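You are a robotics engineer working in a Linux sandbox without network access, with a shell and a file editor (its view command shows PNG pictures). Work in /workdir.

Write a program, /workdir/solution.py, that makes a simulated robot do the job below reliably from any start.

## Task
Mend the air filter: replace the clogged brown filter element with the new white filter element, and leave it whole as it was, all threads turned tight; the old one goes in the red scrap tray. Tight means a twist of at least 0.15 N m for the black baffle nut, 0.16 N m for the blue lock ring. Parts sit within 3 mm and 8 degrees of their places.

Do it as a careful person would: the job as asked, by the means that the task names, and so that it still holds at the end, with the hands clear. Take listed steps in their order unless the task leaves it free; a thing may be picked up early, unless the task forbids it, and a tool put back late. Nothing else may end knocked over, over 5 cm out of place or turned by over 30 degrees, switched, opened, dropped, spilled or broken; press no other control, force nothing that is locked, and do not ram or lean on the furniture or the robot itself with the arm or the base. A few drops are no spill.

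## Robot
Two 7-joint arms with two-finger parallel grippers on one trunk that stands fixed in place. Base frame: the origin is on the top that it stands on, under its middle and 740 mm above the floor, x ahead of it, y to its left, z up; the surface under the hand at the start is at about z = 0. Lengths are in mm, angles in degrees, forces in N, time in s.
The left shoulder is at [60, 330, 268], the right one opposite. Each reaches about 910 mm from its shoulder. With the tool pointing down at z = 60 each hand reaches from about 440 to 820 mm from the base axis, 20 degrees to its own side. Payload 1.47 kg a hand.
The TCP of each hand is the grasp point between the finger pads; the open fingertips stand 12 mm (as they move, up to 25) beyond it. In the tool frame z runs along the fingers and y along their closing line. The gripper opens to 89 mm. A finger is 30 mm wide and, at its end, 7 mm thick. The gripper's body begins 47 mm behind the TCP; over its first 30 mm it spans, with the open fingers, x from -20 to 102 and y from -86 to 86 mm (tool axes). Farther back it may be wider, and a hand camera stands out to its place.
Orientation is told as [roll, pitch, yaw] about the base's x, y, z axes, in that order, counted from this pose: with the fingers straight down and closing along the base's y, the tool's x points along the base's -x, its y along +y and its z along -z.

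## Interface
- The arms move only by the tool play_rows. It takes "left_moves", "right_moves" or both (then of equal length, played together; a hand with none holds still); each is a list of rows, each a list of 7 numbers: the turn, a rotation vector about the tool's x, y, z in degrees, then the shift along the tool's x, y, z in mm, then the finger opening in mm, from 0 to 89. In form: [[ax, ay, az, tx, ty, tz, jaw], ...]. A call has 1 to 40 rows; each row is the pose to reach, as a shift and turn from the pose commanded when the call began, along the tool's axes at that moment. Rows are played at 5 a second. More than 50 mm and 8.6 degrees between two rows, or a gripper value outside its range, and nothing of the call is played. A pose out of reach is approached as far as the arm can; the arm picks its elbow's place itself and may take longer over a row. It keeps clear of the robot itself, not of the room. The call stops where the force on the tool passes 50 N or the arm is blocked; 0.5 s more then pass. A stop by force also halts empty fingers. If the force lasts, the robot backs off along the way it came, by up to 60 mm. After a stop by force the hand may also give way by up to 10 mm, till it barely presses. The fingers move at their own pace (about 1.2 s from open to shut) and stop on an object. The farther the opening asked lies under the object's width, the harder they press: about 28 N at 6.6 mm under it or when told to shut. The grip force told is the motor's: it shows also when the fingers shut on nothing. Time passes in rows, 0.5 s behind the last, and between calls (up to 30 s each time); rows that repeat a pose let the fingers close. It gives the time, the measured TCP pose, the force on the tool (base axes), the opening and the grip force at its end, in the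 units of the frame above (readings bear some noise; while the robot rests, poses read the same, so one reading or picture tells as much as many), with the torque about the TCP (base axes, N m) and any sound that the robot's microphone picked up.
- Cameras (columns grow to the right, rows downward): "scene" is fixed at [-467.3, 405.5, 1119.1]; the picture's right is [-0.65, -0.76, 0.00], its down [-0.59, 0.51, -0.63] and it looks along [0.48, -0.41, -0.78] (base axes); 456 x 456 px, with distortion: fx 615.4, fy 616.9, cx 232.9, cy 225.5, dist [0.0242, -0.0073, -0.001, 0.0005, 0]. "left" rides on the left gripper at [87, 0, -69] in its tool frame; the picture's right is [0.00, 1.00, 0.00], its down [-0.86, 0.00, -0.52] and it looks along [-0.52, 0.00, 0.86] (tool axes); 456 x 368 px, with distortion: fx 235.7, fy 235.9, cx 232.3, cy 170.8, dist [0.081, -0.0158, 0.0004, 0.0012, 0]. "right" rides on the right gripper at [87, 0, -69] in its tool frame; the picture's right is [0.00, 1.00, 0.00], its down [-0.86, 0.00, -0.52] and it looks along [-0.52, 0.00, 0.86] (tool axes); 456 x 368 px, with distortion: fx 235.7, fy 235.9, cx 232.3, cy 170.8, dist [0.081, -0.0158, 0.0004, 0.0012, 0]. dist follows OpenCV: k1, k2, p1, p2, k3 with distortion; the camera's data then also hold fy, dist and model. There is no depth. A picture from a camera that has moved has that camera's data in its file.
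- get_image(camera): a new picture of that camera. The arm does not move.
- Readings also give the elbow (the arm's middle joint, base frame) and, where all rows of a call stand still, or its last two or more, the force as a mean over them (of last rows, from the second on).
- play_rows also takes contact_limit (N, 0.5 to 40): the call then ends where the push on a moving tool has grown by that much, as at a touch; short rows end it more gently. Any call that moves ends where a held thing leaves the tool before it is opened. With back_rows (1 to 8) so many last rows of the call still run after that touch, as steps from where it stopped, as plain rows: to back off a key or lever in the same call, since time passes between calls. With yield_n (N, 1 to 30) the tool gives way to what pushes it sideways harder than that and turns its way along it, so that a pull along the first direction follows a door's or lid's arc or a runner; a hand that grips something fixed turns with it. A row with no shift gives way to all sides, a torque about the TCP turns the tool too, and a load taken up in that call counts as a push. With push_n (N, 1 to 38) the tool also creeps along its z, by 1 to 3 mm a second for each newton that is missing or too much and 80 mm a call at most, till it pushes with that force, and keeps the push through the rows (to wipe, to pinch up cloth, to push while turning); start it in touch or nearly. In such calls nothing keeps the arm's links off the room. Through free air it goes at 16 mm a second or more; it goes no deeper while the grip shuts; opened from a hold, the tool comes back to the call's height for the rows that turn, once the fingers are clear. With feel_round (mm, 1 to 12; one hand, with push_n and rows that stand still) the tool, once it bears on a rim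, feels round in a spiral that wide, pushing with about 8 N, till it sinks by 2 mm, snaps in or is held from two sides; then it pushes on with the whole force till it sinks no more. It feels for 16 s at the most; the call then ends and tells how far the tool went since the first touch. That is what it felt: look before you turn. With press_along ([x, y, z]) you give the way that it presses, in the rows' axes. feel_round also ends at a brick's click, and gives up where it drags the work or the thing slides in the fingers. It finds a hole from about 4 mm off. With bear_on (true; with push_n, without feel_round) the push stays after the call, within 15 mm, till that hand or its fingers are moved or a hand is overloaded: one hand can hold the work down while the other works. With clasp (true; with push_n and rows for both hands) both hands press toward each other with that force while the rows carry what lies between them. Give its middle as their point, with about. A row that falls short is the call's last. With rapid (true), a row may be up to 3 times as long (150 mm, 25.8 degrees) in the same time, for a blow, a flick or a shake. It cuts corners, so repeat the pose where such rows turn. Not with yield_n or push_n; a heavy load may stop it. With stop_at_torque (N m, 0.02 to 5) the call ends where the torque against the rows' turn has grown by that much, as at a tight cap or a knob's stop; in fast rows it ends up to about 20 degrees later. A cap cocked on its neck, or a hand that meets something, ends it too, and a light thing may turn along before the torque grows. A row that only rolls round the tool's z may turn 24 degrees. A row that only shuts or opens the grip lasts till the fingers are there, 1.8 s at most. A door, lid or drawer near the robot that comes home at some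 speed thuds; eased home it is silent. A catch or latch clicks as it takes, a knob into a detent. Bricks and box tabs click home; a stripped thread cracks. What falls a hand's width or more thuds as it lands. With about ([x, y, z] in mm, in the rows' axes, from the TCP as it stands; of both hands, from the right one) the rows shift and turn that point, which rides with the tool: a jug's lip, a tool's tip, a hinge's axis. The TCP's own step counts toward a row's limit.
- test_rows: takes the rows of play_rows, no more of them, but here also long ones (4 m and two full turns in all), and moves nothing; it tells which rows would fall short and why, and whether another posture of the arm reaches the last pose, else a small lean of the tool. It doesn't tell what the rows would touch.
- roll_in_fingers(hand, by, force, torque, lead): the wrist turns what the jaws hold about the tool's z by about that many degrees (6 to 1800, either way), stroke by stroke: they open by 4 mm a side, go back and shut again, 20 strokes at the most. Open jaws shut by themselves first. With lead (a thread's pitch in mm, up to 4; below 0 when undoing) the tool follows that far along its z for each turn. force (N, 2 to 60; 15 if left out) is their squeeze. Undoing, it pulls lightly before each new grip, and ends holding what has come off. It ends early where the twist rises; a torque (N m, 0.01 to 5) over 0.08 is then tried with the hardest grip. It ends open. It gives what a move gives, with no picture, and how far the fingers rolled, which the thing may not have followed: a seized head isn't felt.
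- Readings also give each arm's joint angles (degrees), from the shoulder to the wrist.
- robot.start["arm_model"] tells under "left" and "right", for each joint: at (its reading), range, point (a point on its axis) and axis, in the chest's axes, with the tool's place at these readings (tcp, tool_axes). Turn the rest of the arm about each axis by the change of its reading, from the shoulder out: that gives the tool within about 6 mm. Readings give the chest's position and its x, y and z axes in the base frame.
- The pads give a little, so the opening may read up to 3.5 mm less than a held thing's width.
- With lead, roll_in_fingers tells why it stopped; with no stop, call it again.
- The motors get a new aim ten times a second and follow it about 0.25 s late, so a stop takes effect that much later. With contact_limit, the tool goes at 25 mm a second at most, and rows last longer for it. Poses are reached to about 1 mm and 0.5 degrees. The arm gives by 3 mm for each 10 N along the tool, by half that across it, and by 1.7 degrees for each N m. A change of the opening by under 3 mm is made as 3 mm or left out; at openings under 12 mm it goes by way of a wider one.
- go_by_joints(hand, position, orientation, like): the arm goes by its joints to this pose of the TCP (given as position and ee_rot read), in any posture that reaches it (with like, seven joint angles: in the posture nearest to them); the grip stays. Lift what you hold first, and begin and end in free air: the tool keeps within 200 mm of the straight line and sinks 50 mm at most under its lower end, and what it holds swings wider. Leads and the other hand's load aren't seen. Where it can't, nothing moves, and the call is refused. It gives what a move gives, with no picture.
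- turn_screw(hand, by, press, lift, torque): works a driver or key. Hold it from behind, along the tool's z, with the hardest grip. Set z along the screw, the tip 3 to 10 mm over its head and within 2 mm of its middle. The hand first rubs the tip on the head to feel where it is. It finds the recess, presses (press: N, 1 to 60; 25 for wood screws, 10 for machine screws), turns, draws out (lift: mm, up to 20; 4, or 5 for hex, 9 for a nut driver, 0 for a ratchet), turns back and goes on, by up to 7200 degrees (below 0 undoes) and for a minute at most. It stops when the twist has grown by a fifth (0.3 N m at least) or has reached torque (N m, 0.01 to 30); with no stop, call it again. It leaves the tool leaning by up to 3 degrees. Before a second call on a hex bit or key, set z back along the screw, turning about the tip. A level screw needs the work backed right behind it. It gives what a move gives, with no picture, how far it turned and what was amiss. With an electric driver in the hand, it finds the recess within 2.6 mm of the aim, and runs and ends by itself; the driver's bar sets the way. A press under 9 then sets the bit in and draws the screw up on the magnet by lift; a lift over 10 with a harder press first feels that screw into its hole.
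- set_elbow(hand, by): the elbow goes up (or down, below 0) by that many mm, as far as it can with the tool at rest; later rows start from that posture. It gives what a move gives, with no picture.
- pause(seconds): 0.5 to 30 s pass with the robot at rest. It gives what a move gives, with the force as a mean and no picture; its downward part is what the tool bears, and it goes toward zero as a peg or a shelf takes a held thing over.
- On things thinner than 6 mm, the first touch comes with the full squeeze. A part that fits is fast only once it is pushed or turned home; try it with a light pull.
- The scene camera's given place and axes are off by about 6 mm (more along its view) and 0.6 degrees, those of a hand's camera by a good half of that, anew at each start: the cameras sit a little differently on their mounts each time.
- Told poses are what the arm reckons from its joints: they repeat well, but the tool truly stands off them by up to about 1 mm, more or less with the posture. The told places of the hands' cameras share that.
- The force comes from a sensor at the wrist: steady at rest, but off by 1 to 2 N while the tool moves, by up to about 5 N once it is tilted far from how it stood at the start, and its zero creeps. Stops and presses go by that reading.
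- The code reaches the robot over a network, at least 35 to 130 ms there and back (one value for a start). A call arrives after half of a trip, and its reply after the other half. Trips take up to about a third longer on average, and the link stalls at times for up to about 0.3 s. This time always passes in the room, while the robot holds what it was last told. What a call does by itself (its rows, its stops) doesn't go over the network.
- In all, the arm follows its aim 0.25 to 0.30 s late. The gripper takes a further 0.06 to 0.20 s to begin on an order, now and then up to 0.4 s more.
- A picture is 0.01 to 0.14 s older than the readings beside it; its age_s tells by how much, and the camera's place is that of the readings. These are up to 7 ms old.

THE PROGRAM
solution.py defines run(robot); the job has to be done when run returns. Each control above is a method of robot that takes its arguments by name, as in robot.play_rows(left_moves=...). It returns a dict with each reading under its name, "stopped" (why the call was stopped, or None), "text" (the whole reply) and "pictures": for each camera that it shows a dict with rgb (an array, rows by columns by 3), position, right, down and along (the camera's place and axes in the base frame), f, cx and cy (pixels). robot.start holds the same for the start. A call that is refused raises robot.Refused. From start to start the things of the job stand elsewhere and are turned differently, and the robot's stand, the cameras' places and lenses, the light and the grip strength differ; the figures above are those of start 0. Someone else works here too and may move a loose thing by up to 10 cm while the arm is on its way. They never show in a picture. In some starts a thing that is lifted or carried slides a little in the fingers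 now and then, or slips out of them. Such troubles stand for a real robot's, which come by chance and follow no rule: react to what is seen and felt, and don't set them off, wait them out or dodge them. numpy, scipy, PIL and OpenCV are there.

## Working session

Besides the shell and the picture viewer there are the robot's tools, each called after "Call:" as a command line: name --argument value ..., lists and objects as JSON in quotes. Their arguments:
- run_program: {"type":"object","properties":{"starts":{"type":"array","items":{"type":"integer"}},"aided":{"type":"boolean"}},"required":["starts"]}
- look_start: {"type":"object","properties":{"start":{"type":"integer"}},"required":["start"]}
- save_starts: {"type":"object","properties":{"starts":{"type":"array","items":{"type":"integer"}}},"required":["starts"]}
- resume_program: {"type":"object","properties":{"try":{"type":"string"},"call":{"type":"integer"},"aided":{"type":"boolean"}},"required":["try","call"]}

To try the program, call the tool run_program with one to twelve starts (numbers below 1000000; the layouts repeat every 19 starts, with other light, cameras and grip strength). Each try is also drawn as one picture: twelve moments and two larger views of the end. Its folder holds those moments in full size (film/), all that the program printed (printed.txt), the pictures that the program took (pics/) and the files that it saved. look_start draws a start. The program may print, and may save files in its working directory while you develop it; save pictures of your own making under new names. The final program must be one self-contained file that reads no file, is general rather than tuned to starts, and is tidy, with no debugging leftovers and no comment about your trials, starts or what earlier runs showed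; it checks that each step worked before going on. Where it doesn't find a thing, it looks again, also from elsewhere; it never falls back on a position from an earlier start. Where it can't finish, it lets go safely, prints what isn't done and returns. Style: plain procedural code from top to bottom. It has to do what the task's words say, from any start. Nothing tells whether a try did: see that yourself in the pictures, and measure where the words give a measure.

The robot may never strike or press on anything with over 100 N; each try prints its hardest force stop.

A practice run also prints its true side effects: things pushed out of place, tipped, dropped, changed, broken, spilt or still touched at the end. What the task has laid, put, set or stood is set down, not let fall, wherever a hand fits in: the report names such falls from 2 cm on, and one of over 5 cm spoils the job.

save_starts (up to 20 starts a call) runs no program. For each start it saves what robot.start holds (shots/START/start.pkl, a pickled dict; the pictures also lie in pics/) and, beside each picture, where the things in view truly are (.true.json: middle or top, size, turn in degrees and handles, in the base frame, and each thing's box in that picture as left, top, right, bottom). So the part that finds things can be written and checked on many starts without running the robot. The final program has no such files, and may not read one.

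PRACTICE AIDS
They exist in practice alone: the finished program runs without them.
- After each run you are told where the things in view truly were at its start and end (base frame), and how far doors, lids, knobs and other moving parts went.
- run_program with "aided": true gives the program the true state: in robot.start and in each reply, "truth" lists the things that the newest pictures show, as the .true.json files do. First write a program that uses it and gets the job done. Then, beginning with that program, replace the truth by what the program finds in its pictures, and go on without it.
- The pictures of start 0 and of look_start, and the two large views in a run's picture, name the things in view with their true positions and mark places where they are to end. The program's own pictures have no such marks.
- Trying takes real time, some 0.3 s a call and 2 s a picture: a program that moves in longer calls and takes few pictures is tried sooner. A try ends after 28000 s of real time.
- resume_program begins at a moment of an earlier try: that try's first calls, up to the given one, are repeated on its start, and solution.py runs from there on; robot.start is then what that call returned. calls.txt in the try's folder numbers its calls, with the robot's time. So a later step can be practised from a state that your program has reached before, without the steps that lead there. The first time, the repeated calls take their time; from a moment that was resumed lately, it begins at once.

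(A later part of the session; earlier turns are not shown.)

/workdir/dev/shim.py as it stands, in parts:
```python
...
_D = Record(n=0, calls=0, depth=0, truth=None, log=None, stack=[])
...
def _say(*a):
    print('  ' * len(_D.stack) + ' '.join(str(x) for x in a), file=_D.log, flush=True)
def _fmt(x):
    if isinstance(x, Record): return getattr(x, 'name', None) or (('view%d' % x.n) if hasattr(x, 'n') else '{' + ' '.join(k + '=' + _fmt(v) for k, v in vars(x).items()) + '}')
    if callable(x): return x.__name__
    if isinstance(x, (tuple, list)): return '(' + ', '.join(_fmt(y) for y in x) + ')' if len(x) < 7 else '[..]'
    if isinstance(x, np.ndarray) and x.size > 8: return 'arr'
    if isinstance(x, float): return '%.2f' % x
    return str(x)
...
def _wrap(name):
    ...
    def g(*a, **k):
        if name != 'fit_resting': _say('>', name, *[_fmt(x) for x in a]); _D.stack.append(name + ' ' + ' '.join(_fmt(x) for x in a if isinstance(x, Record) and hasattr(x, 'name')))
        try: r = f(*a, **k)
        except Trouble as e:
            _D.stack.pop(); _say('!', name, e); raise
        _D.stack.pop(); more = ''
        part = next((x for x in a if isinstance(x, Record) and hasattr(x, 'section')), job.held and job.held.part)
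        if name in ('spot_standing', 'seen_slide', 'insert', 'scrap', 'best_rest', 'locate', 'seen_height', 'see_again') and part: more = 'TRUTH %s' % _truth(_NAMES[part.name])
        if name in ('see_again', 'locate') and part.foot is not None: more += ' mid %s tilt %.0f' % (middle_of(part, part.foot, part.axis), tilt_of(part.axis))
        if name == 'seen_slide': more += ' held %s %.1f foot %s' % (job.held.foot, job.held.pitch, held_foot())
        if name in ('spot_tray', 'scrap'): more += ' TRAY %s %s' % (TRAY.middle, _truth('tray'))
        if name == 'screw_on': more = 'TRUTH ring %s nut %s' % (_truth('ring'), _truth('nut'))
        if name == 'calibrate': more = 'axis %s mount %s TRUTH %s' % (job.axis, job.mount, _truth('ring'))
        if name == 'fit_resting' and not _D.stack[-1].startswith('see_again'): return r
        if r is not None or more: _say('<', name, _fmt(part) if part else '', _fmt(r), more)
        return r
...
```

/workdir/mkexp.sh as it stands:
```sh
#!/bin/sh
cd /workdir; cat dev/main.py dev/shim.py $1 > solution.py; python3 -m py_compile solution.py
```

```bash
cd /workdir && sed -n 830,1300p dev/main.py
```

```text
    any other grip serves only to bring it to a better place."""
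    tilt, heading = tilt_of(axis), np.degrees(np.arctan2(axis[1], axis[0]))
    grips = []
    for yaw in heading + np.arange(-360, 540, 90 if tilt < 135 else 15):
        facing = -direction(yaw) @ direction(heading) if tilt < 135 else 1
        by_ends = abs(facing) < 0.5
        if not -60 < yaw < 300 or by_ends and part not in (OLD, NEW):
            continue
        for pitch in (-30, -20, 0, 20):
            turn = min(tilt, STEEPEST_PITCH - pitch) if facing > 0.5 and pitch <= 0 and part is not OLD else 0
            place = foot + (part.waist if turn else part.waist - 11) * axis
            fingertips = 24.7 * np.cos(np.radians(pitch)) + 15 * np.sin(np.radians(abs(pitch)))
            height = max(fingertips + 2.5 + TRAY.floor * in_tray(place), place[2] + 10)
            grips.append(Record(pose=pose_of(at(place, height), yaw, pitch), pitch=pitch + turn,
                                width=part.height if by_ends else part.width, cost=15 - 0.15 * turn))
    return grips


def choose_grip(part):
    """The best way to take the part that leaves the hand enough room."""
    if on_filter(part):
        return Record(pose=pose_of(part.foot + part.grip * UP, WORK_YAW), width=part.width, pitch=0.0)
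    grips = standing_grips(part) if tilt_of(part.axis) < 10 else fallen_grips(part, part.foot, part.axis)
    if part is NEW and tilt_of(part.axis) >= 10:
        grips += fallen_grips(part, part.foot + part.height * part.axis, -part.axis)
    costs = []
    for grip in grips:
        way_down = np.array([raised(grip.pose, up) for up in (60, 30, 0)])
        costs.append(grip.cost + max(18 - clearance(way_down, opening_for(part, grip.width), part).min(), 0))
    return grips[best_pose(np.array([grip.pose for grip in grips]), costs)]


def height_over(part):
    """The height of the TCP at which the fingers are clear of the part."""
    return part.foot[2] + extent(part, part.axis)[1] + 42


def hover_over(part):
    """Brings the open hand over the part and centres it there. Returns the grip."""
    for _ in range(6):
        if part.foot is None:
            locate(part)
        grip, foot = choose_grip(part), part.foot
        above = raised(grip.pose, height_over(part) - grip.pose[2])
        set_jaw(opening_for(part, grip.width))
        travel(above)
        if on_filter(part):
            move(raised(above, -5))
            return grip
        if see_again(part, look(), 16):
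            move(raised(above, -5) + pose_of(part.foot - foot, 0))
            if see_again(part, look(), 2):
                grip.pose = grip.pose + pose_of(part.foot - foot, 0)
                return grip
    raise Trouble(f"the {part.name} does not stay where I see it")


def held_foot():
    position, axes = read_pose()
    return position + axes @ job.held.foot


def seen_slide():
    """How far a picture shows the held part to be further out along the fingers than was thought."""
    views, foot, axes = [look()], held_foot(), read_pose()[1]
    section, (_, across, along) = section_of(job.held.part, foot), axes.T
    slides = np.arange(-10, slack(job.held.part), 0.5)[:, None] * along
    guess = best_shift(views, section, foot, axes @ job.held.axis, slides)
    fit = fit_outline(views, section, guess, np.array([0.5 * across, 3 * along]))
    return (fit.foot - foot) @ along - job.held.bias if fit.score > 0.35 else 0.0


def check_grip():
    """Allows for it where the held part has slid between the fingers."""
    slide = seen_slide()
    if abs(slide) > 0.8:
        job.held.foot[2] += slide


def let_go():
    """Opens the fingers and draws them up off the part."""
    held, part = job.held, job.held.part
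    part.foot = part.last_place = held_foot()
    part.axis = UP if held.upright else read_pose()[1] @ held.axis
    job.held = None
    set_jaw(opening_for(part, held.width))
    move(raised(job.pose, height_over(part) - job.pose[2]), 10)


def pick_up(part):
    """Takes the part as it rests, and lifts it off the filter or the table."""
    grip = hover_over(part)
    seated, foot = on_filter(part), part.foot
    if feel(grip.pose, 5, 5) or not squeeze(grip.width):
        part.foot, part.last_place = None, foot
        raise Trouble(f"the fingers did not get hold of the {part.name}")
    position, axes = read_pose()
    axis = part.axis @ tool_axes(*grip.pose[3:])
    middle = (middle_of(part, foot, part.axis) - position) @ axes * [1, 0, 1]
    job.held = Record(part=part, foot=middle - part.height / 2 * axis, axis=axis, upright=tilt_of(part.axis) < 10,
                      width=grip.width, pitch=grip.pitch, bias=0.0)
    job.held.bias = seen_slide()
    part.foot = None
    if seated and part.home is None:
        part.home = held_foot()
    if feel(raised(grip.pose, (part.entry - foot[2] if seated else 10) + 5), 5, 10):
        follow(line(job.pose, grip.pose, 5))
        let_go()
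        if seated and part.thread:
            part.thread.undone -= 360
        raise Trouble(f"the {part.name} did not come off")


# ------------------------------------------------------------------------------------------------ placing parts

def holding_pose(place, yaw):
    """The pose in which the held part rests on that place."""
    held = job.held
    axes = tool_axes(yaw, held.pitch)
    axis = axes @ held.axis
    foot = place + at(-held.part.height / 2 * axis, extent(held.part, axis)[0])
    return pose_of(foot - axes @ held.foot, yaw, held.pitch)


def lower_onto(place, yaw):
    """Lowers the held part till it rests on the place, and lets it go."""
    travel(holding_pose(place + slack(job.held.part) * UP, yaw))
    check_grip()
    resting = holding_pose(place, yaw)
    if not feel(raised(resting, -10), 1.5, 3) or job.pose[2] > resting[2] + 14:
        raise Trouble(f"the {job.held.part.name} did not come down where I expected")
    let_go()


def free_spot(part):
    """A place on bare table for the held part, near the filter but clear of the work to come, and a yaw."""
    places = np.array([(x, y, 0) for x in range(140, 480, 15) for y in range(-130, 330, 15)], float)
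    things = obstacles()
    gaps = np.minimum((apart(places[:, None], things) - things[:, 2]).min(1), room_at(places)) - part.radius
    costs = 0.1 * apart(places, job.axis) + 2 * np.maximum((45 if job.held.upright else 75) - gaps, 0)
    costs += 0.3 * np.maximum(340 - apart(places, LEFT_SHOULDER), 0)
    for place, distance in ((job.axis, 150), (TRAY.middle, 140), (NEW.foot, 130)):
        if place is not None:
            costs += np.maximum(distance - apart(places, place), 0) * part.height / 60
    yaws = (WORK_YAW, 265, 180, 60, 20)
    poses = np.vstack([holding_pose(np.zeros(3), yaw) + np.pad(places, ((0, 0), (0, 2))) for yaw in yaws])
    gaps = clearance(poses, opening_for(part, job.held.width))
    costs = np.tile(costs, len(yaws)) + 2 * np.maximum(25 - gaps, 0) + 0.1 * abs(poses[:, 3] - WORK_YAW)
    best = best_pose(poses, costs)
    return places[best % len(places)], poses[best, 3]


def take(part):
    """Gets the part into the hand, upright. One that has fallen over is first stood up on a free spot."""
    for _ in range(6):
        if not job.held:
            if part.thread and on_filter(part):
                unscrew(part.thread)
            pick_up(part)
        if job.held.upright:
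            return
        lower_onto(*free_spot(part))
        part.foot = None
    raise Trouble(f"the {part.name} does not stand up")


def set_aside(part):
    take(part)
    lower_onto(*free_spot(part))
    if not see_again(part, look(), 10):
        raise Trouble(f"the {part.name} does not stand where I put it")


def scrap(part):
    """Lays the part in the tray, unless it has come down there by itself, and checks that it is inside."""
    if not job.held:
        if part.foot is None:
            locate(part)
        if not in_tray(middle_of(part, part.foot, part.axis)):
            pick_up(part)
    if job.held:
        find_tray()
        poses = np.array([holding_pose(TRAY.middle, yaw) for yaw in range(0, 270, 15)])
        gaps = clearance(poses, opening_for(part, job.held.width), without=TRAY)
        best = best_pose(poses, np.maximum(25 - gaps, 0) + 0.02 * abs(poses[:, 3] - job.pose[3]))
        lower_onto(TRAY.middle, poses[best, 3])
    if not see_again(part, find_tray(), 25) or not in_tray(middle_of(part, part.foot, part.axis)):
        raise Trouble(f"the {part.name} is not in the tray")


def seen_height(part):
    """The height of the part's foot on the filter's axis as a picture shows it, or None."""
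    views, foot = [look()], at(job.axis, part.seat)
    section = section_of(part, foot)
    guess = best_shift(views, section, foot, UP, np.arange(-8, 14, 0.5)[:, None] * UP)
    fit = fit_outline(views, section, guess, np.diag([0.3, 0.5, 3]))
    return fit.foot[2] if fit.score > 0.42 else None


def check_seat(part):
    """Checks that the part is down in its seat; if one picture does not show it, those from other sides may."""
    for count in range(3):
        if count:
            overlook(job.axis, height_over(part) + 30, 45)
        height = seen_height(part)
        if height is not None and height < part.seat + 3.5:
            part.foot = at(job.axis, part.seat)
            return
    part.foot = None
    raise Trouble(f"the {part.name} is not down in its seat")


def insert(part):
    """Lowers the part into its seat. Each time it bears on a rim, the place of the touch and the sideways
    push tell more about where the way in lies."""
    take(part)
    seat = at((OLD if part is NEW else part).home, part.seat)
    travel(holding_pose(at(seat, part.entry + slack(part)), WORK_YAW))
    check_grip()
    rest = read_force()
    offsets = square_grid(6, 0.25)
    belief = 1 / (1 + (offsets ** 2).sum(1) / 1.5) ** 2
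    lets_in = apart(offsets[:, None], offsets) < 0.9
    rim, near_home = part.entry, 0
    for _ in range(16):
        aim = seat + offsets[(lets_in @ belief).argmax()]
        move(holding_pose(at(aim, held_foot()[2] - 1), WORK_YAW))
        feel(holding_pose(aim - 8 * UP, WORK_YAW), 1.2, 3)
        push = (read_force() - rest) * [1, 1, 0]
        check_grip()
        foot = held_foot()
        near_home += foot[2] < part.seat + 4
        if foot[2] < part.seat + 1.3 or near_home == 3:
            let_go()
            check_seat(part)
            return
        towards = offsets - (at(foot, part.seat) - seat)
        if foot[2] < rim - 8:
            rim = foot[2]
            belief = np.sqrt(belief / belief.max()) / (1 + (towards ** 2).sum(1) / 3) ** 2
        belief = belief * (1.1 - np.exp(-(apart(towards, (0, 0)) / 0.9) ** 4))
        belief = belief * np.exp(min(np.linalg.norm(push), 2) * unit(towards) @ unit(push))
        move(raised(job.pose, 6), 3)
    lower_onto(*free_spot(part))
    raise Trouble(f"the {part.name} does not go into its seat")


# ------------------------------------------------------------------------------------------------ threads

def thread_pose(thread, yaw, undone):
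    """The pose that grips a thread's part when that is undone by so many degrees."""
    height = thread.height + thread.lead * np.clip(undone / 360, 0, thread.turns)
    return pose_of(at(job.axis, height) + thread.offset * direction(yaw), yaw, thread.pitch)


def thread_arc(thread, yaw, follows=True, turn=7.5):
    """The poses round the thread from the hand's yaw to that one, along the lead if the part follows."""
    yaws = np.linspace(job.pose[3], yaw, max(int(np.ceil(abs(yaw - job.pose[3]) / turn)), 1) + 1)[1:]
    return np.array([thread_pose(thread, yaw, thread.undone + follows * (yaw - job.pose[3])) for yaw in yaws])


def reach_for_thread(thread, yaw):
    pose = thread_pose(thread, yaw, thread.undone)
    travel(raised(pose, filter_top() + 45 - pose[2]))
    set_jaw(thread.width + 11)
    move(raised(job.pose, -5))
    if feel(pose, 5, 8):
        raise Trouble(f"the fingers do not get down to the {thread.name}")


def grip_thread(thread):
    if not squeeze(thread.width):
        raise Trouble(f"the fingers did not get hold of the {thread.name}")


def stroke(thread, way, **limits):
    """Grips the part, turns it along the way and lets it go. Returns True if a limit ended the stroke."""
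    start = job.pose[3]
    grip_thread(thread)
    stopped = follow(way, **limits)
    thread.undone += job.pose[3] - start
    set_jaw(thread.width + 11)
    return stopped


def swing_back(thread, yaw):
    follow(thread_arc(thread, yaw, follows=False))
    track(0.3)


def leave_thread():
    move(raised(job.pose, filter_top() + 45 - job.pose[2]), 15)


def unscrew(thread):
    """Undoes what is left of a thread, stroke by stroke, and a little more. Lifting the part is the check."""
    low, high = thread.yaws
    free = 360 * thread.turns + 45
    thread.undone = max(thread.undone, 0)
    if thread.undone > free - 60:
        return
    reach_for_thread(thread, low)
    for _ in range(int(free / (high - low)) + 6):
        stroke(thread, thread_arc(thread, min(high, low + free - thread.undone)), contact_limit=30)
        if thread.undone > free - 5:
            leave_thread()
            return
        swing_back(thread, low)
    raise Trouble(f"the {thread.name} does not turn")


def run_down(thread):
    """Turns the part on, stroke by stroke, till the twist rises."""
    low, high = thread.yaws
    thread.undone = 360 * thread.turns
    reach_for_thread(thread, high)
    stopped = False
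    while not stopped and thread.undone > -900:
        way = thread_arc(thread, low, turn=7.5 if thread.undone > 200 else 3.0)
        stopped = stroke(thread, raised(way, -0.5), stop_at_torque=thread.aim)
        swing_back(thread, high)


def wrench(thread):
    """Turns the part on in small steps till the twist aimed at stands. Returns the highest twist at rest."""
    low, high = thread.yaws
    free, most = read_twist(), -ANY
    grip_thread(thread)
    for pose in thread_arc(thread, low, follows=False, turn=2.0):
        follow(np.array([pose] * 3))
        most = max(most, read_twist())
        if most - free > thread.aim:
            break
    set_jaw(thread.width + 11)
    twist = most - max(free, read_twist())
    swing_back(thread, high)
    return twist


def screw_on(part):
    """Sets the part on its thread and turns it tight. Checks both the number of turns and the twist."""
    thread = part.thread
    insert(part)
    run_down(thread)
    if thread.undone > 180:
        raise Trouble(f"the {thread.name} jams before it is home")
    twist = 0
    for _ in range(5):
        twist = max(twist, wrench(thread))
        if twist > thread.needed + 0.05:
            break
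    leave_thread()
    if twist < thread.needed + 0.02:
        raise Trouble(f"the {thread.name} does not get tight")
    print(f"The {thread.name} is tight at {twist:.2f} N m.")


# ------------------------------------------------------------------------------------------------ the job

def begin(robot):
    vars(job).update(robot=robot, reply=robot.start, pose=np.zeros(5), jaw=89.0, held=None, mount=np.zeros(6),
                     axis=None, room=np.full(MAP_POINTS.shape[:2], 500.0), lean=np.zeros(MAP_POINTS.shape[:2]),
                     tried_poses=[], attempt=0)
    for part in PARTS:
        vars(part).update(foot=None, axis=UP, last_place=None, home=None)
    RING_THREAD.undone = NUT_THREAD.undone = 0
    TRAY.middle = None
    adopt_measured_pose()


def back_off():
    """After a trouble: opens the fingers unless they carry a part, and rises clear."""
    if not job.held and job.reply["left_grasp_force"] > 3:
        set_jaw(min(job.reply["left_gripper_width"] + 15, 89))
    move(raised(job.pose, np.clip(filter_top() + 60 - job.pose[2], 0, 60)), 10)


def carry_out(step, *things):
    """Does the step, and tries again after a trouble. Returns whether it worked."""
    job.tried_poses = []
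    for attempt in range(ATTEMPTS):
        job.attempt = attempt
        try:
            if attempt:
                back_off()
            step(*things)
            return True
        except (Trouble, job.robot.Refused) as trouble:
            print(f"Trouble: {trouble}.")
    return False


def stand_down():
    """Sets down what the hand holds, and draws it clear of everything."""
    back_off()
    if job.held:
        lower_onto(*free_spot(job.held.part))
    travel(raised(job.pose, max(260 - job.pose[2], 0)))


def run(robot):
    steps = [("move the right arm out of the way", put_right_arm_away),
             ("find the filter, the new element and the tray", find_things),
             ("unscrew the lock ring", unscrew, RING_THREAD),
             ("take off the bowl guard with the lock ring", set_aside, GUARD),
             ("take off the bowl", set_aside, BOWL),
             ("unscrew the baffle nut", unscrew, NUT_THREAD),
             ("take off the baffle nut", set_aside, NUT),
             ("put the clogged element in the tray", scrap, OLD),
             ("fit the new element", insert, NEW),
             ("screw the baffle nut on tight", screw_on, NUT),
             ("fit the bowl", insert, BOWL),
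             ("fit the bowl guard and screw the lock ring on tight", screw_on, GUARD)]
    begin(robot)
    while steps and carry_out(*steps[0][1:]):
        steps.pop(0)
    if not carry_out(stand_down):
        steps.append(("draw the hand clear",))
    print("Not done: " + "; ".join(step[0] for step in steps) + "." if steps else "The filter is mended.")
```

```bash
cd /workdir && python3 - <<'E'
s=open('dev/shim.py').read()
a="""        if name != 'fit_resting': _say('>', name, *[_fmt(x) for x in a]); _D.stack.append("""
b="""        if name != 'fit_resting': _say('>', name, *[_fmt(x) for x in a])
        _D.stack.append("""
assert a in s
s=s.replace(a,b)
s=s.replace("not _D.stack[-1].startswith('see_again')","not (_D.stack and _D.stack[-1].startswith('see_again'))")
open('dev/shim.py','w').write(s)
E
./mkexp.sh dev/e4.py
```

```text
(no output)
```

Call:
run_program --starts '[0,1,2,3]' --aided true

```text
start 0: the program ran to its end; ended at 1235 s after 675 calls; force stops 0; side effects: none; picture: runs/036_start0/film.png
truly, at the start (base frame, mm): new white filter element middle [247.0, -98.0, 18.0], turned -4.0 degrees; clear filter bowl middle [140.0, -120.0, 95.0], turned -90.0 degrees; grey bowl guard middle [140.0, -120.0, 90.0], turned -90.0 degrees; black baffle nut middle [140.0, -120.0, 95.0], turned -90.0 degrees; blue lock ring middle [140.0, -120.0, 61.0], turned -90.0 degrees; scrap top [144.0, 73.0, 4.0], turned -132.0 degrees; leaflet middle [420.0, -219.0, 133.0], turned -89.0 degrees; red scrap tray middle [144.0, 73.0, 18.0], turned -132.0 degrees
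truly, at the end (base frame, mm): new white filter element middle [140.0, -120.0, 70.0], turned 78.0 degrees; clear filter bowl middle [140.0, -119.0, 95.0], turned -120.0 degrees; grey bowl guard middle [141.0, -120.0, 90.0], turned -7.0 degrees; black baffle nut middle [140.0, -120.0, 95.0], turned 107.0 degrees; blue lock ring middle [140.0, -120.0, 61.0], turned 42.0 degrees; clogged brown filter element middle [144.0, 73.0, 16.0], turned -90.0 degrees; scrap top [144.0, 73.0, 4.0], turned -132.0 degrees; red scrap tray middle [144.0, 73.0, 18.0], turned -132.0 degrees; leaflet middle [420.0, -219.0, 133.0], turned -89.0 degrees
slip filter bowl [190. -10. 208.]
Trouble: the filter bowl slipped out of the fingers.
slip baffle nut [240.   0. 141.]
Trouble: the baffle nut slipped out of the fingers.
slip clogged element [144. -27. 194.]
Trouble: the clogged element slipped out of the fingers.
slip new element [247. -97. 164.]
Trouble: the new element slipped out of the fingers.
The baffle nut is tight at 0.36 N m.
slip filter bowl [396. 141. 208.]
Trouble: the filter bowl slipped out of the fingers.
slip bowl guard [222. -12. 224.]
Trouble: the bowl guard slipped out of the fingers.
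The lock ring is tight at 0.50 N m.
The filter is mended.

start 1: the program ran to its end; ended at 1759 s after 1155 calls; force stops 2, the hardest at 63 N; side effects: none; picture: runs/036_start1/film.png
truly, at the start (base frame, mm): new white filter element middle [121.0, -110.0, 18.0], turned -116.0 degrees; clear filter bowl middle [190.0, -170.0, 95.0], turned -90.0 degrees; grey bowl guard middle [190.0, -170.0, 90.0], turned -90.0 degrees; black baffle nut middle [190.0, -170.0, 95.0], turned -90.0 degrees; blue lock ring middle [190.0, -170.0, 61.0], turned -90.0 degrees; scrap top [305.0, 233.0, 4.0], turned -92.0 degrees; leaflet middle [429.0, -246.0, 133.0], turned -75.0 degrees
truly, at the end (base frame, mm): new white filter element middle [-3.0, -97.0, 12.0], turned -153.0 degrees; clear filter bowl middle [288.0, 67.0, 43.0], turned -90.0 degrees; grey bowl guard middle [201.0, 22.0, 29.0], turned -55.0 degrees; black baffle nut middle [395.0, 110.0, 7.0], turned -118.0 degrees; blue lock ring middle [201.0, 23.0, 8.0], turned -16.0 degrees; clogged brown filter element middle [306.0, 234.0, 22.0], turned -129.0 degrees; scrap top [305.0, 233.0, 4.0], turned -92.0 degrees; foam crash pad middle [530.0, 350.0, 10.0], turned -89.0 degrees; red scrap tray middle [305.0, 233.0, 18.0], turned -92.0 degrees; leaflet middle [429.0, -246.0, 133.0], turned -75.0 degrees
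slip bowl guard [203. -90. 224.]
Trouble: the bowl guard slipped out of the fingers.
slip baffle nut [ 203. -103.  141.]
Trouble: the baffle nut slipped out of the fingers.
Trouble: the hand met something on its way down.
Trouble: the arm cannot go to [210. -90. 141. 180.  68.] (it found no way there; nothing moved).
Trouble: the arm cannot go to [240.   0. 145. 180.  62.] (it found no way there; nothing moved).
slip clogged element [220. -68. 179.]
Trouble: the clogged element slipped out of the fingers.
slip new element [ 156. -140.  164.]
Trouble: the new element slipped out of the fingers.
Trouble: I cannot find the new element.
Trouble: the arm was stopped (stopped (left hand): the force on the tool passed its limit at 63 N (the readings are from after the stop); the commanded pose is now the measured one).
Trouble: the hand met something on its way down.
Trouble: the arm was stopped (stopped (left hand): the force on the tool passed its limit at 50 N (the readings are from after the stop); the commanded pose is now the measured one).
Not done: fit the new element; screw the baffle nut on tight; fit the bowl; fit the bowl guard and screw the lock ring on tight.

start 2: the program ran to its end; ended at 832 s after 516 calls; force stops 0; side effects: none; picture: runs/036_start2/film.png
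truly, at the start (base frame, mm): new white filter element middle [274.0, 62.0, 18.0], turned -33.0 degrees; clear filter bowl middle [140.0, -120.0, 95.0], turned -90.0 degrees; grey bowl guard middle [140.0, -120.0, 90.0], turned -90.0 degrees; black baffle nut middle [140.0, -120.0, 95.0], turned -90.0 degrees; blue lock ring middle [140.0, -120.0, 61.0], turned -90.0 degrees; scrap top [386.0, 202.0, 4.0], turned -121.0 degrees; leaflet middle [406.0, -256.0, 133.0], turned -75.0 degrees; red scrap tray middle [386.0, 202.0, 18.0], turned -121.0 degrees
truly, at the end (base frame, mm): new white filter element middle [274.0, 62.0, 18.0], turned -33.0 degrees; grey bowl guard middle [152.0, 44.0, 26.0], turned 33.0 degrees; blue lock ring middle [151.0, 33.0, 29.0], turned 11.0 degrees; scrap top [386.0, 202.0, 4.0], turned -121.0 degrees; red scrap tray middle [386.0, 202.0, 18.0], turned -121.0 degrees; leaflet middle [406.0, -256.0, 133.0], turned -75.0 degrees
slip bowl guard [148. -43. 224.]
Trouble: the bowl guard slipped out of the fingers.
Trouble: I cannot find the bowl guard.
Trouble: I cannot find the bowl guard.
Trouble: I cannot find the bowl guard.
Trouble: I cannot find the bowl guard.
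Not done: take off the bowl guard with the lock ring; take off the bowl; unscrew the baffle nut; take off the baffle nut; put the clogged element in the tray; fit the new element; screw the baffle nut on tight; fit the bowl; fit the bowl guard and screw the lock ring on tight.

start 3: the program ran to its end; ended at 716 s after 401 calls; force stops 0; side effects: none; picture: runs/036_start3/film.png
truly, at the start (base frame, mm): new white filter element middle [117.0, -51.0, 18.0], turned -118.0 degrees; clear filter bowl middle [190.0, -170.0, 95.0], turned -90.0 degrees; grey bowl guard middle [190.0, -170.0, 90.0], turned -90.0 degrees; black baffle nut middle [190.0, -170.0, 95.0], turned -90.0 degrees; blue lock ring middle [190.0, -170.0, 61.0], turned -90.0 degrees; clogged brown filter element middle [190.0, -170.0, 70.0], turned -90.0 degrees; scrap top [279.0, 116.0, 4.0], turned 158.0 degrees; leaflet middle [474.0, -180.0, 133.0], turned -89.0 degrees; red scrap tray middle [279.0, 116.0, 18.0], turned 158.0 degrees
truly, at the end (base frame, mm): new white filter element middle [117.0, -51.0, 18.0], turned -118.0 degrees; clear filter bowl middle [456.0, 140.0, 43.0], turned -86.0 degrees; grey bowl guard middle [290.0, -56.0, 29.0], turned -90.0 degrees; black baffle nut middle [190.0, -170.0, 101.0], turned 31.0 degrees; blue lock ring middle [290.0, -56.0, 8.0], turned -45.0 degrees; clogged brown filter element middle [190.0, -170.0, 70.0], turned -90.0 degrees; leaflet middle [474.0, -180.0, 133.0], turned -89.0 degrees; red scrap tray middle [279.0, 116.0, 18.0], turned 158.0 degrees
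slip filter bowl [ 190. -169.  208.]
Trouble: the filter bowl slipped out of the fingers.
slip baffle nut [ 190. -169.  141.]
Trouble: the baffle nut slipped out of the fingers.
Trouble: the baffle nut did not come off.
Trouble: the baffle nut did not come off.
Trouble: the baffle nut did not come off.
Trouble: the baffle nut did not come off.
Not done: take off the baffle nut; put the clogged element in the tray; fit the new element; screw the baffle nut on tight; fit the bowl; fit the bowl guard and screw the lock ring on tight.
```

```bash
cd /workdir && grep -nE '^ *(<|!|SLIP)' runs/036_start1/log.txt | cut -c1-230 | sed -n 1,150p
```

```text
9:  < spot_standing bowl guard {foot=[ 192.47 -166.42   61.  ] axis=[0. 0. 1.] merit=64.03 score=0.71} TRUTH [[190.0, -170.0, 90.0], 0, [61.0, 119.0]]
11:  < spot_standing new element {foot=[ 123.06 -107.1     0.  ] axis=[0. 0. 1.] merit=35.91 score=0.69} TRUTH [[121.0, -110.0, 18.0], 0, [0.0, 36.0]]
13:  < spot_tray  False  TRAY None None
19:  < spot_standing bowl guard {foot=[ 193.16 -167.23   61.  ] axis=[0. 0. 1.] merit=99.42 score=0.80} TRUTH [[190.0, -170.0, 90.0], 0, [61.0, 119.0]]
21:  < spot_standing new element {foot=[ 123.72 -106.93    0.  ] axis=[0. 0. 1.] merit=43.89 score=0.73} TRUTH [[121.0, -110.0, 18.0], 0, [0.0, 36.0]]
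23:  < spot_tray  True  TRAY [306.94 238.05   4.  ] [[305.0, 233.0, 18.0], 0, [0.0, 35.0]]
29:  < spot_standing bowl guard {foot=[ 210.98 -109.85   61.  ] axis=[0. 0. 1.] merit=-35.05 score=0.20} TRUTH [[190.0, -170.0, 90.0], 0, [61.0, 119.0]]
31:  < spot_standing new element {foot=[ 231.33 -115.18    0.  ] axis=[0. 0. 1.] merit=3.13 score=0.39} TRUTH [[121.0, -110.0, 18.0], 0, [0.0, 36.0]]
32:< survey  (view1, view2, view3) 
59:< calibrate  None axis [ 190.55 -170.      0.  ] mount [-1.58 -0.86  2.95  0.01 -0.38  0.54] TRUTH [[190.0, -170.0, 61.0], 0, [53.0, 69.0]]
112:        < choose_grip bowl guard {pose=[ 190.55 -170.    112.    225.      0.  ] width=44.50 pitch=0.00} 
123:      < hover_over bowl guard {pose=[ 190.55 -170.    112.    225.      0.  ] width=44.50 pitch=0.00} 
128:      < seen_slide bowl guard 0.02 TRUTH [[190.0, -170.0, 90.0], 0, [61.0, 119.0]] held [ 0.03  0.   51.5 ] 0.0 foot [ 190.46 -169.91   61.  ]
131:  < free_spot bowl guard ([215. -10.   0.], 225.00) 
136:      SLIP bowl guard [202.76 -90.01 224.4  225.     0.  ] 0.0
137:    ! travel the bowl guard slipped out of the fingers
138:  ! lower_onto the bowl guard slipped out of the fingers
139:! set_aside the bowl guard slipped out of the fingers
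151:          < best_rest bowl guard {foot=[197.39 -53.32   0.  ] axis=[0. 0. 1.] merit=86.91 score=0.69} TRUTH [[198.0, -55.0, 29.0], 0, [0.0, 58.0]]
161:          < best_rest bowl guard {foot=[197.73 -54.22   0.  ] axis=[0. 0. 1.] merit=188.91 score=0.77} TRUTH [[198.0, -55.0, 29.0], 0, [0.0, 58.0]]
162:        < locate bowl guard None TRUTH [[198.0, -55.0, 29.0], 0, [0.0, 58.0]] mid [197.73 -54.22  29.  ] tilt 0
164:        < choose_grip bowl guard {pose=[197.73 -54.22  51.   225.     0.  ] width=44.50 pitch=0 cost=0.00} 
172:          < fit_resting bowl guard {foot=[197.87 -54.45   0.  ] axis=[0. 0. 1.] merit=76.89 score=0.74} 
173:        < see_again bowl guard True TRUTH [[198.0, -55.0, 29.0], 0, [0.0, 58.0]] mid [197.87 -54.45  29.  ] tilt 0
177:          < fit_resting bowl guard {foot=[197.92 -54.55   0.  ] axis=[0. 0. 1.] merit=77.61 score=0.75} 
178:        < see_again bowl guard True TRUTH [[198.0, -55.0, 29.0], 0, [0.0, 58.0]] mid [197.92 -54.55  29.  ] tilt 0
179:      < hover_over bowl guard {pose=[197.92 -54.55  51.   225.     0.  ] width=44.50 pitch=0 cost=0.00} 
184:      < seen_slide bowl guard -0.07 TRUTH [[198.0, -55.0, 29.0], 0, [0.0, 58.0]] held [ 0.19 -0.   50.8 ] 0.0 foot [198.1  -54.73   0.  ]
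187:  < free_spot bowl guard ([200.  20.   0.], 225.00) 
197:    < seen_slide bowl guard -0.11 TRUTH [[200.0, 20.0, 56.0], 0, [27.0, 85.0]] held [ 0.19 -0.   50.8 ] 0.0 foot [199.84  20.01  26.8 ]
204:    < fit_resting bowl guard {foot=[200.37  19.5    0.1 ] axis=[0. 0. 1.] merit=104.44 score=0.77} 
205:  < see_again bowl guard True TRUTH [[200.0, 20.0, 29.0], 0, [0.0, 58.0]] mid [200.37  19.5   29.1 ] tilt 0
211:        < choose_grip filter bowl {pose=[ 190.55 -170.    115.    225.      0.  ] width=38.20 pitch=0.00} 
218:      < hover_over filter bowl {pose=[ 190.55 -170.    115.    225.      0.  ] width=38.20 pitch=0.00} 
223:      < seen_slide filter bowl -0.42 TRUTH [[190.0, -170.0, 95.0], 0, [52.0, 138.0]] held [-0.33  0.   62.6 ] 0.0 foot [ 190.42 -170.09   52.  ]
226:  < free_spot filter bowl ([290.  65.   0.], 225.00) 
235:    < seen_slide filter bowl 0.36 TRUTH [[290.0, 65.0, 79.0], 0, [35.0, 122.0]] held [-0.33  0.   62.6 ] 0.0 foot [289.89  64.85  35.8 ]
242:    < fit_resting filter bowl {foot=[290.91  64.37   0.3 ] axis=[0. 0. 1.] merit=47.91 score=0.65} 
243:  < see_again filter bowl True TRUTH [[290.0, 65.0, 43.0], 0, [0.0, 86.0]] mid [290.91  64.37  43.3 ] tilt 0
360:        < choose_grip baffle nut {pose=[ 190.55 -170.    121.7   225.      0.  ] width=29.60 pitch=0.00} 
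365:      < hover_over baffle nut {pose=[ 190.55 -170.    121.7   225.      0.  ] width=29.60 pitch=0.00} 
370:      < seen_slide baffle nut -0.19 TRUTH [[190.0, -170.0, 101.0], 0, [94.0, 108.0]] held [-0.54  0.   27.6 ] 0.0 foot [ 190.45 -169.95   94.2 ]
373:  < free_spot baffle nut ([395.  80.   0.], 225.00) 
378:      SLIP baffle nut [ 202.91 -102.5   140.85  225.      0.  ] 2.9999999999562834
379:    ! travel the baffle nut slipped out of the fingers
380:  ! lower_onto the baffle nut slipped out of the fingers
381:! set_aside the baffle nut slipped out of the fingers
394:          < best_rest baffle nut {foot=[163.1  -17.35  14.99] axis=[0.86 0.51 0.03] merit=34.75 score=0.80} TRUTH [[168.0, -14.0, 15.0], 87, [-5.0, 34.0]]
403:          < best_rest baffle nut {foot=[162.88 -17.9   14.99] axis=[0.85 0.52 0.03] merit=59.34 score=0.74} TRUTH [[168.0, -14.0, 15.0], 87, [-5.0, 34.0]]
404:        < locate baffle nut None TRUTH [[168.0, -14.0, 15.0], 87, [-5.0, 34.0]] mid [169.06 -14.13  15.24] tilt 88
406:        < choose_grip baffle nut {pose=[180.79  -6.97  27.2  211.4    0.  ] pitch=70 width=29.60 cost=4.50} 
411:        ! travel the hand met something on its way down
412:      ! hover_over the hand met something on its way down
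413:    ! pick_up the hand met something on its way down
414:  ! take the hand met something on its way down
415:! set_aside the hand met something on its way down
423:        < choose_grip baffle nut {pose=[171.41 -12.7   27.2   31.4    0.  ] pitch=0 width=29.60 cost=15.00} 
430:          < fit_resting baffle nut {foot=[162.59 -17.91  14.99] axis=[0.85 0.53 0.03] merit=41.24 score=0.69} 
431:        < see_again baffle nut True TRUTH [[168.0, -14.0, 15.0], 87, [-5.0, 34.0]] mid [168.73 -14.06  15.24] tilt 88
435:          < fit_resting baffle nut {foot=[162.61 -18.06  14.99] axis=[0.85 0.53 0.03] merit=38.86 score=0.70} 
436:        < see_again baffle nut True TRUTH [[168.0, -14.0, 15.0], 87, [-5.0, 34.0]] mid [168.74 -14.21  15.24] tilt 88
437:      < hover_over baffle nut {pose=[171.14 -12.86  27.2   31.4    0.  ] pitch=0 width=29.60 cost=15.00} 
442:      < seen_slide baffle nut 0.54 TRUTH [[168.0, -15.0, 15.0], 87, [-4.0, 34.0]] held [ 9.51 -0.09 11.81] 0.0 foot [162.84 -18.44  14.99]
445:    < free_spot baffle nut ([425.  80.   0.], 225.00) 
456:      < seen_slide baffle nut -0.47 TRUTH [[425.0, 80.0, 29.0], 87, [10.0, 48.0]] held [ 9.51 -0.09 11.81] 0.0 foot [430.36  85.18  29.09]
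469:          < best_rest baffle nut {foot=[421.45  76.67  14.99] axis=[0.7  0.71 0.03] merit=27.26 score=0.64} TRUTH [[425.0, 80.0, 15.0], 87, [-5.0, 34.0]]
478:          < best_rest baffle nut {foot=[429.72  84.62  14.99] axis=[-0.71 -0.7   0.03] merit=44.31 score=0.60} TRUTH [[425.0, 80.0, 15.0], 87, [-5.0, 34.0]]
479:        < locate baffle nut None TRUTH [[425.0, 80.0, 15.0], 87, [-5.0, 34.0]] mid [424.54  79.56  15.24] tilt 88
481:        < choose_grip baffle nut {pose=[422.57  77.64  30.84  44.33  20.  ] pitch=20 width=29.60 cost=15.00} 
491:          < fit_resting baffle nut {foot=[429.67  84.98  14.99] axis=[-0.7  -0.71  0.03] merit=24.69 score=0.70} 
492:        < see_again baffle nut True TRUTH [[425.0, 80.0, 15.0], 87, [-5.0, 34.0]] mid [424.56  79.84  15.24] tilt 88
496:          < fit_resting baffle nut {foot=[429.88  84.89  14.99] axis=[-0.7  -0.71  0.03] merit=23.05 score=0.69} 
497:        < see_again baffle nut True TRUTH [[425.0, 80.0, 15.0], 87, [-5.0, 34.0]] mid [424.8   79.72  15.24] tilt 88
498:      < hover_over baffle nut {pose=[422.73  77.9   30.84  44.33  20.  ] pitch=20 width=29.60 cost=15.00} 
503:      < seen_slide baffle nut 0.43 TRUTH [[425.0, 80.0, 15.0], 87, [-4.0, 34.0]] held [-14.76   0.14  11.77] 20.0 foot [429.23  85.56  14.98]
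506:    < free_spot baffle nut ([410.  80.   0.], 180.00) 
519:      < seen_slide baffle nut -0.51 TRUTH [[409.0, 80.0, 29.0], 87, [10.0, 48.0]] held [-14.76   0.14  11.77] 20.0 foot [403.16  79.96  29.2 ]
533:          < best_rest baffle nut {foot=[214.37 -51.82  14.99] axis=[-0.44  0.9   0.03] merit=36.68 score=0.57} TRUTH [[410.0, 79.0, 15.0], 87, [-5.0, 34.0]]
547:          < best_rest baffle nut {foot=[404.56  78.68  14.99] axis=[ 1.   -0.02  0.03] merit=27.25 score=0.39} TRUTH [[410.0, 79.0, 15.0], 87, [-5.0, 34.0]]
549:          < best_rest baffle nut {foot=[402.92  79.81  14.99] axis=[1.   0.01 0.03] merit=34.94 score=0.70} TRUTH [[410.0, 79.0, 15.0], 87, [-5.0, 34.0]]
563:          < best_rest baffle nut {foot=[403.2   79.32  14.99] axis=[1.   0.01 0.03] merit=69.85 score=0.65} TRUTH [[410.0, 79.0, 15.0], 87, [-5.0, 34.0]]
564:        < locate baffle nut None TRUTH [[410.0, 79.0, 15.0], 87, [-5.0, 34.0]] mid [410.44  79.39  15.24] tilt 88
566:        < choose_grip baffle nut {pose=[424.19  79.53  30.84 180.58 -20.  ] pitch=68.00 width=29.60 cost=1.80} 
575:          < fit_resting baffle nut {foot=[404.08  79.3   14.99] axis=[1.   0.   0.03] merit=39.65 score=0.85} 
576:        < see_again baffle nut True TRUTH [[410.0, 79.0, 15.0], 87, [-5.0, 34.0]] mid [411.33  79.32  15.24] tilt 88
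580:          < fit_resting baffle nut {foot=[404.38  79.31  14.99] axis=[1.   0.   0.03] merit=38.87 score=0.85} 
581:        < see_again baffle nut True TRUTH [[410.0, 79.0, 15.0], 87, [-5.0, 34.0]] mid [411.63  79.32  15.24] tilt 88
582:      < hover_over baffle nut {pose=[425.37  79.52  30.84 180.58 -20.  ] pitch=68.00 width=29.60 cost=1.80} 
587:      < seen_slide baffle nut 0.31 TRUTH [[410.0, 79.0, 15.0], 87, [-4.0, 34.0]] held [-13.75  -0.06  22.01] 68.0 foot [404.38  79.48  14.98]
590:    < free_spot baffle nut ([140. 125.   0.], 180.00) 
609:      ! travel the arm cannot go to [210. -90. 141. 180.  68.] (it found no way there; nothing moved)
610:    ! lower_onto the arm cannot go to [210. -90. 141. 180.  68.] (it found no way there; nothing moved)
611:  ! take the arm cannot go to [210. -90. 141. 180.  68.] (it found no way there; nothing moved)
612:! set_aside the arm cannot go to [210. -90. 141. 180.  68.] (it found no way there; nothing moved)
618:    < free_spot baffle nut ([170. 125.   0.], 180.00) 
630:      ! travel the arm cannot go to [240.   0. 145. 180.  62.] (it found no way there; nothing moved)
631:    ! lower_onto the arm cannot go to [240.   0. 145. 180.  62.] (it found no way there; nothing moved)
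632:  ! take the arm cannot go to [240.   0. 145. 180.  62.] (it found no way there; nothing moved)
633:! set_aside the arm cannot go to [240.   0. 145. 180.  62.] (it found no way there; nothing moved)
639:    < free_spot baffle nut ([425. 110.   0.], 225.00) 
648:      < seen_slide baffle nut -1.42 TRUTH [[425.0, 110.0, 19.0], 1, [12.0, 27.0]] held [-13.75  -0.06  22.01] 68.0 foot [425.61 110.07  13.91]
667:          < best_rest baffle nut {foot=[425.29 110.63   0.  ] axis=[0. 0. 1.] merit=39.58 score=0.86} TRUTH [[425.0, 110.0, 7.0], 0, [0.0, 15.0]]
678:          < best_rest baffle nut {foot=[425.16 110.44   0.  ] axis=[0. 0. 1.] merit=73.42 score=0.78} TRUTH [[425.0, 110.0, 7.0], 0, [0.0, 15.0]]
679:        < locate baffle nut None TRUTH [[425.0, 110.0, 7.0], 0, [0.0, 15.0]] mid [425.16 110.44   7.25] tilt 0
681:        < choose_grip baffle nut {pose=[425.16 110.44  27.5  225.     0.  ] width=29.60 pitch=0 cost=0.00} 
689:          < fit_resting baffle nut {foot=[424.78 109.9    0.  ] axis=[0. 0. 1.] merit=32.41 score=0.77} 
690:        < see_again baffle nut True TRUTH [[425.0, 110.0, 7.0], 0, [0.0, 15.0]] mid [424.78 109.9    7.25] tilt 0
694:          < fit_resting baffle nut {foot=[424.87 110.11   0.  ] axis=[0. 0. 1.] merit=34.92 score=0.78} 
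695:        < see_again baffle nut True TRUTH [[425.0, 110.0, 7.0], 0, [0.0, 15.0]] mid [424.87 110.11   7.25] tilt 0
696:      < hover_over baffle nut {pose=[424.87 110.11  27.5  225.     0.  ] width=29.60 pitch=0 cost=0.00} 
701:      < seen_slide baffle nut -0.18 TRUTH [[425.0, 110.0, 7.0], 0, [0.0, 15.0]] held [ 0.16 -0.   27.1 ] 0.0 foot [425.02 109.98   0.  ]
704:  < free_spot baffle nut ([395. 110.   0.], 225.00) 
712:    < seen_slide baffle nut 0.11 TRUTH [[395.0, 110.0, 21.0], 0, [14.0, 29.0]] held [ 0.16 -0.   27.1 ] 0.0 foot [394.62 109.78  14.3 ]
719:    < fit_resting baffle nut {foot=[395.25 109.47   0.  ] axis=[0. 0. 1.] merit=35.13 score=0.78} 
720:  < see_again baffle nut True TRUTH [[395.0, 110.0, 7.0], 0, [0.0, 15.0]] mid [395.25 109.47   7.25] tilt 0
725:      < choose_grip clogged element {pose=[ 190.55 -170.     96.    225.      0.  ] width=24.60 pitch=0.00} 
738:    < hover_over clogged element {pose=[ 190.55 -170.     96.    225.      0.  ] width=24.60 pitch=0.00} 
743:    < seen_slide clogged element -0.30 TRUTH [[190.0, -170.0, 70.0], 0, [52.0, 88.0]] held [-0.63 -0.   43.7 ] 0.0 foot [ 190.55 -170.05   52.  ]
748:    SLIP clogged element [219.64 -67.99 179.1  225.     0.  ] 7.999999999924584
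749:  ! travel the clogged element slipped out of the fingers
750:! scrap the clogged element slipped out of the fingers
762:    < best_rest clogged element {foot=[218.76 -68.78   0.  ] axis=[0. 0. 1.] merit=56.69 score=0.85} TRUTH [[219.0, -69.0, 18.0], 0, [0.0, 36.0]]
773:    < best_rest clogged element {foot=[219.43 -68.64   0.  ] axis=[0. 0. 1.] merit=141.65 score=0.87} TRUTH [[219.0, -69.0, 18.0], 0, [0.0, 36.0]]
774:  < locate clogged element None TRUTH [[219.0, -69.0, 18.0], 0, [0.0, 36.0]] mid [219.43 -68.64  18.  ] tilt 0
778:      < choose_grip clogged element {pose=[219.43 -68.64  44.   225.     0.  ] width=24.60 pitch=0 cost=0.00} 
787:        < fit_resting clogged element {foot=[219.42 -68.73   0.  ] axis=[0. 0. 1.] merit=58.67 score=0.86} 
788:      < see_again clogged element True TRUTH [[219.0, -69.0, 18.0], 0, [0.0, 36.0]] mid [219.42 -68.73  18.  ] tilt 0
792:        < fit_resting clogged element {foot=[219.4  -68.88   0.  ] axis=[0. 0. 1.] merit=59.23 score=0.84} 
793:      < see_again clogged element True TRUTH [[219.0, -69.0, 18.0], 0, [0.0, 36.0]] mid [219.4  -68.88  18.  ] tilt 0
794:    < hover_over clogged element {pose=[219.4  -68.88  44.   225.     0.  ] width=24.60 pitch=0 cost=0.00} 
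799:    < seen_slide clogged element 0.13 TRUTH [[219.0, -69.0, 18.0], 0, [0.0, 36.0]] held [ 0.08 -0.   44.1 ] 0.0 foot [219.56 -69.04   0.  ]
809:  < spot_tray clogged element True  TRAY [306.25 234.14   4.  ] [[305.0, 233.0, 18.0], 0, [0.0, 35.0]]
816:    < seen_slide clogged element 0.12 TRUTH [[306.0, 234.0, 42.0], 0, [24.0, 60.0]] held [ 0.08 -0.   44.1 ] 0.0 foot [306.46 233.84  24.9 ]
826:  < spot_tray  True  TRAY [306.37 233.51   4.  ] [[305.0, 233.0, 18.0], 0, [0.0, 35.0]]
828:    < fit_resting clogged element {foot=[306.49 233.73   4.1 ] axis=[0. 0. 1.] merit=62.14 score=0.81} 
829:  < see_again clogged element True TRUTH [[306.0, 234.0, 22.0], 0, [4.0, 40.0]] mid [306.49 233.73  22.1 ] tilt 0
830:< scrap clogged element None TRUTH [[306.0, 234.0, 22.0], 0, [4.0, 40.0]] TRAY [306.37 233.51   4.  ] [[305.0, 233.0, 18.0], 0, [0.0, 35.0]]
836:        < choose_grip new element {pose=[ 123.72 -106.93   44.    180.      0.  ] width=24.60 pitch=0 cost=0.90} 
846:          < fit_resting new element {foot=[ 121.29 -110.52    0.  ] axis=[0. 0. 1.] merit=37.33 score=0.61} 
847:        < see_again new element True TRUTH [[121.0, -110.0, 18.0], 0, [0.0, 36.0]] mid [ 121.29 -110.52   18.  ] tilt 0
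851:          < fit_resting new element {foot=[ 121.43 -110.65    0.  ] axis=[0. 0. 1.] merit=34.16 score=0.61} 
852:        < see_again new element True TRUTH [[121.0, -110.0, 18.0], 0, [0.0, 36.0]] mid [ 121.43 -110.65   18.  ] tilt 0
853:      < hover_over new element {pose=[ 121.43 -110.65   44.    180.      0.  ] width=24.60 pitch=0 cost=0.90} 
858:      < seen_slide new element -0.14 TRUTH [[121.0, -111.0, 18.0], 0, [0.0, 36.0]] held [ 0.19 -0.   44.  ] 0.0 foot [ 121.47 -110.62    0.  ]
863:    SLIP new element [ 155.92 -140.42  163.8   202.5     0.  ] 0.0
864:  ! travel the new element slipped out of the fingers
865:! insert the new element slipped out of the fingers
877:          < best_rest new element {foot=[ 202.79 -223.1    12.25] axis=[ 1.   -0.01  0.  ] merit=44.85 score=0.61} TRUTH [[-3.0, -97.0, 12.0], 90, [-5.0, 29.0]]
886:          < best_rest new element {foot=[ 241.27 -117.8    12.25] axis=[-0.95 -0.32  0.  ] merit=23.86 score=0.44} TRUTH [[-3.0, -97.0, 12.0], 90, [-5.0, 29.0]]
888:          < best_rest new element {foot=[ 203.35 -114.37   12.25] axis=[ 1.   -0.01  0.  ] merit=39.41 score=0.60} TRUTH [[-3.0, -97.0, 12.0], 90, [-5.0, 29.0]]
```

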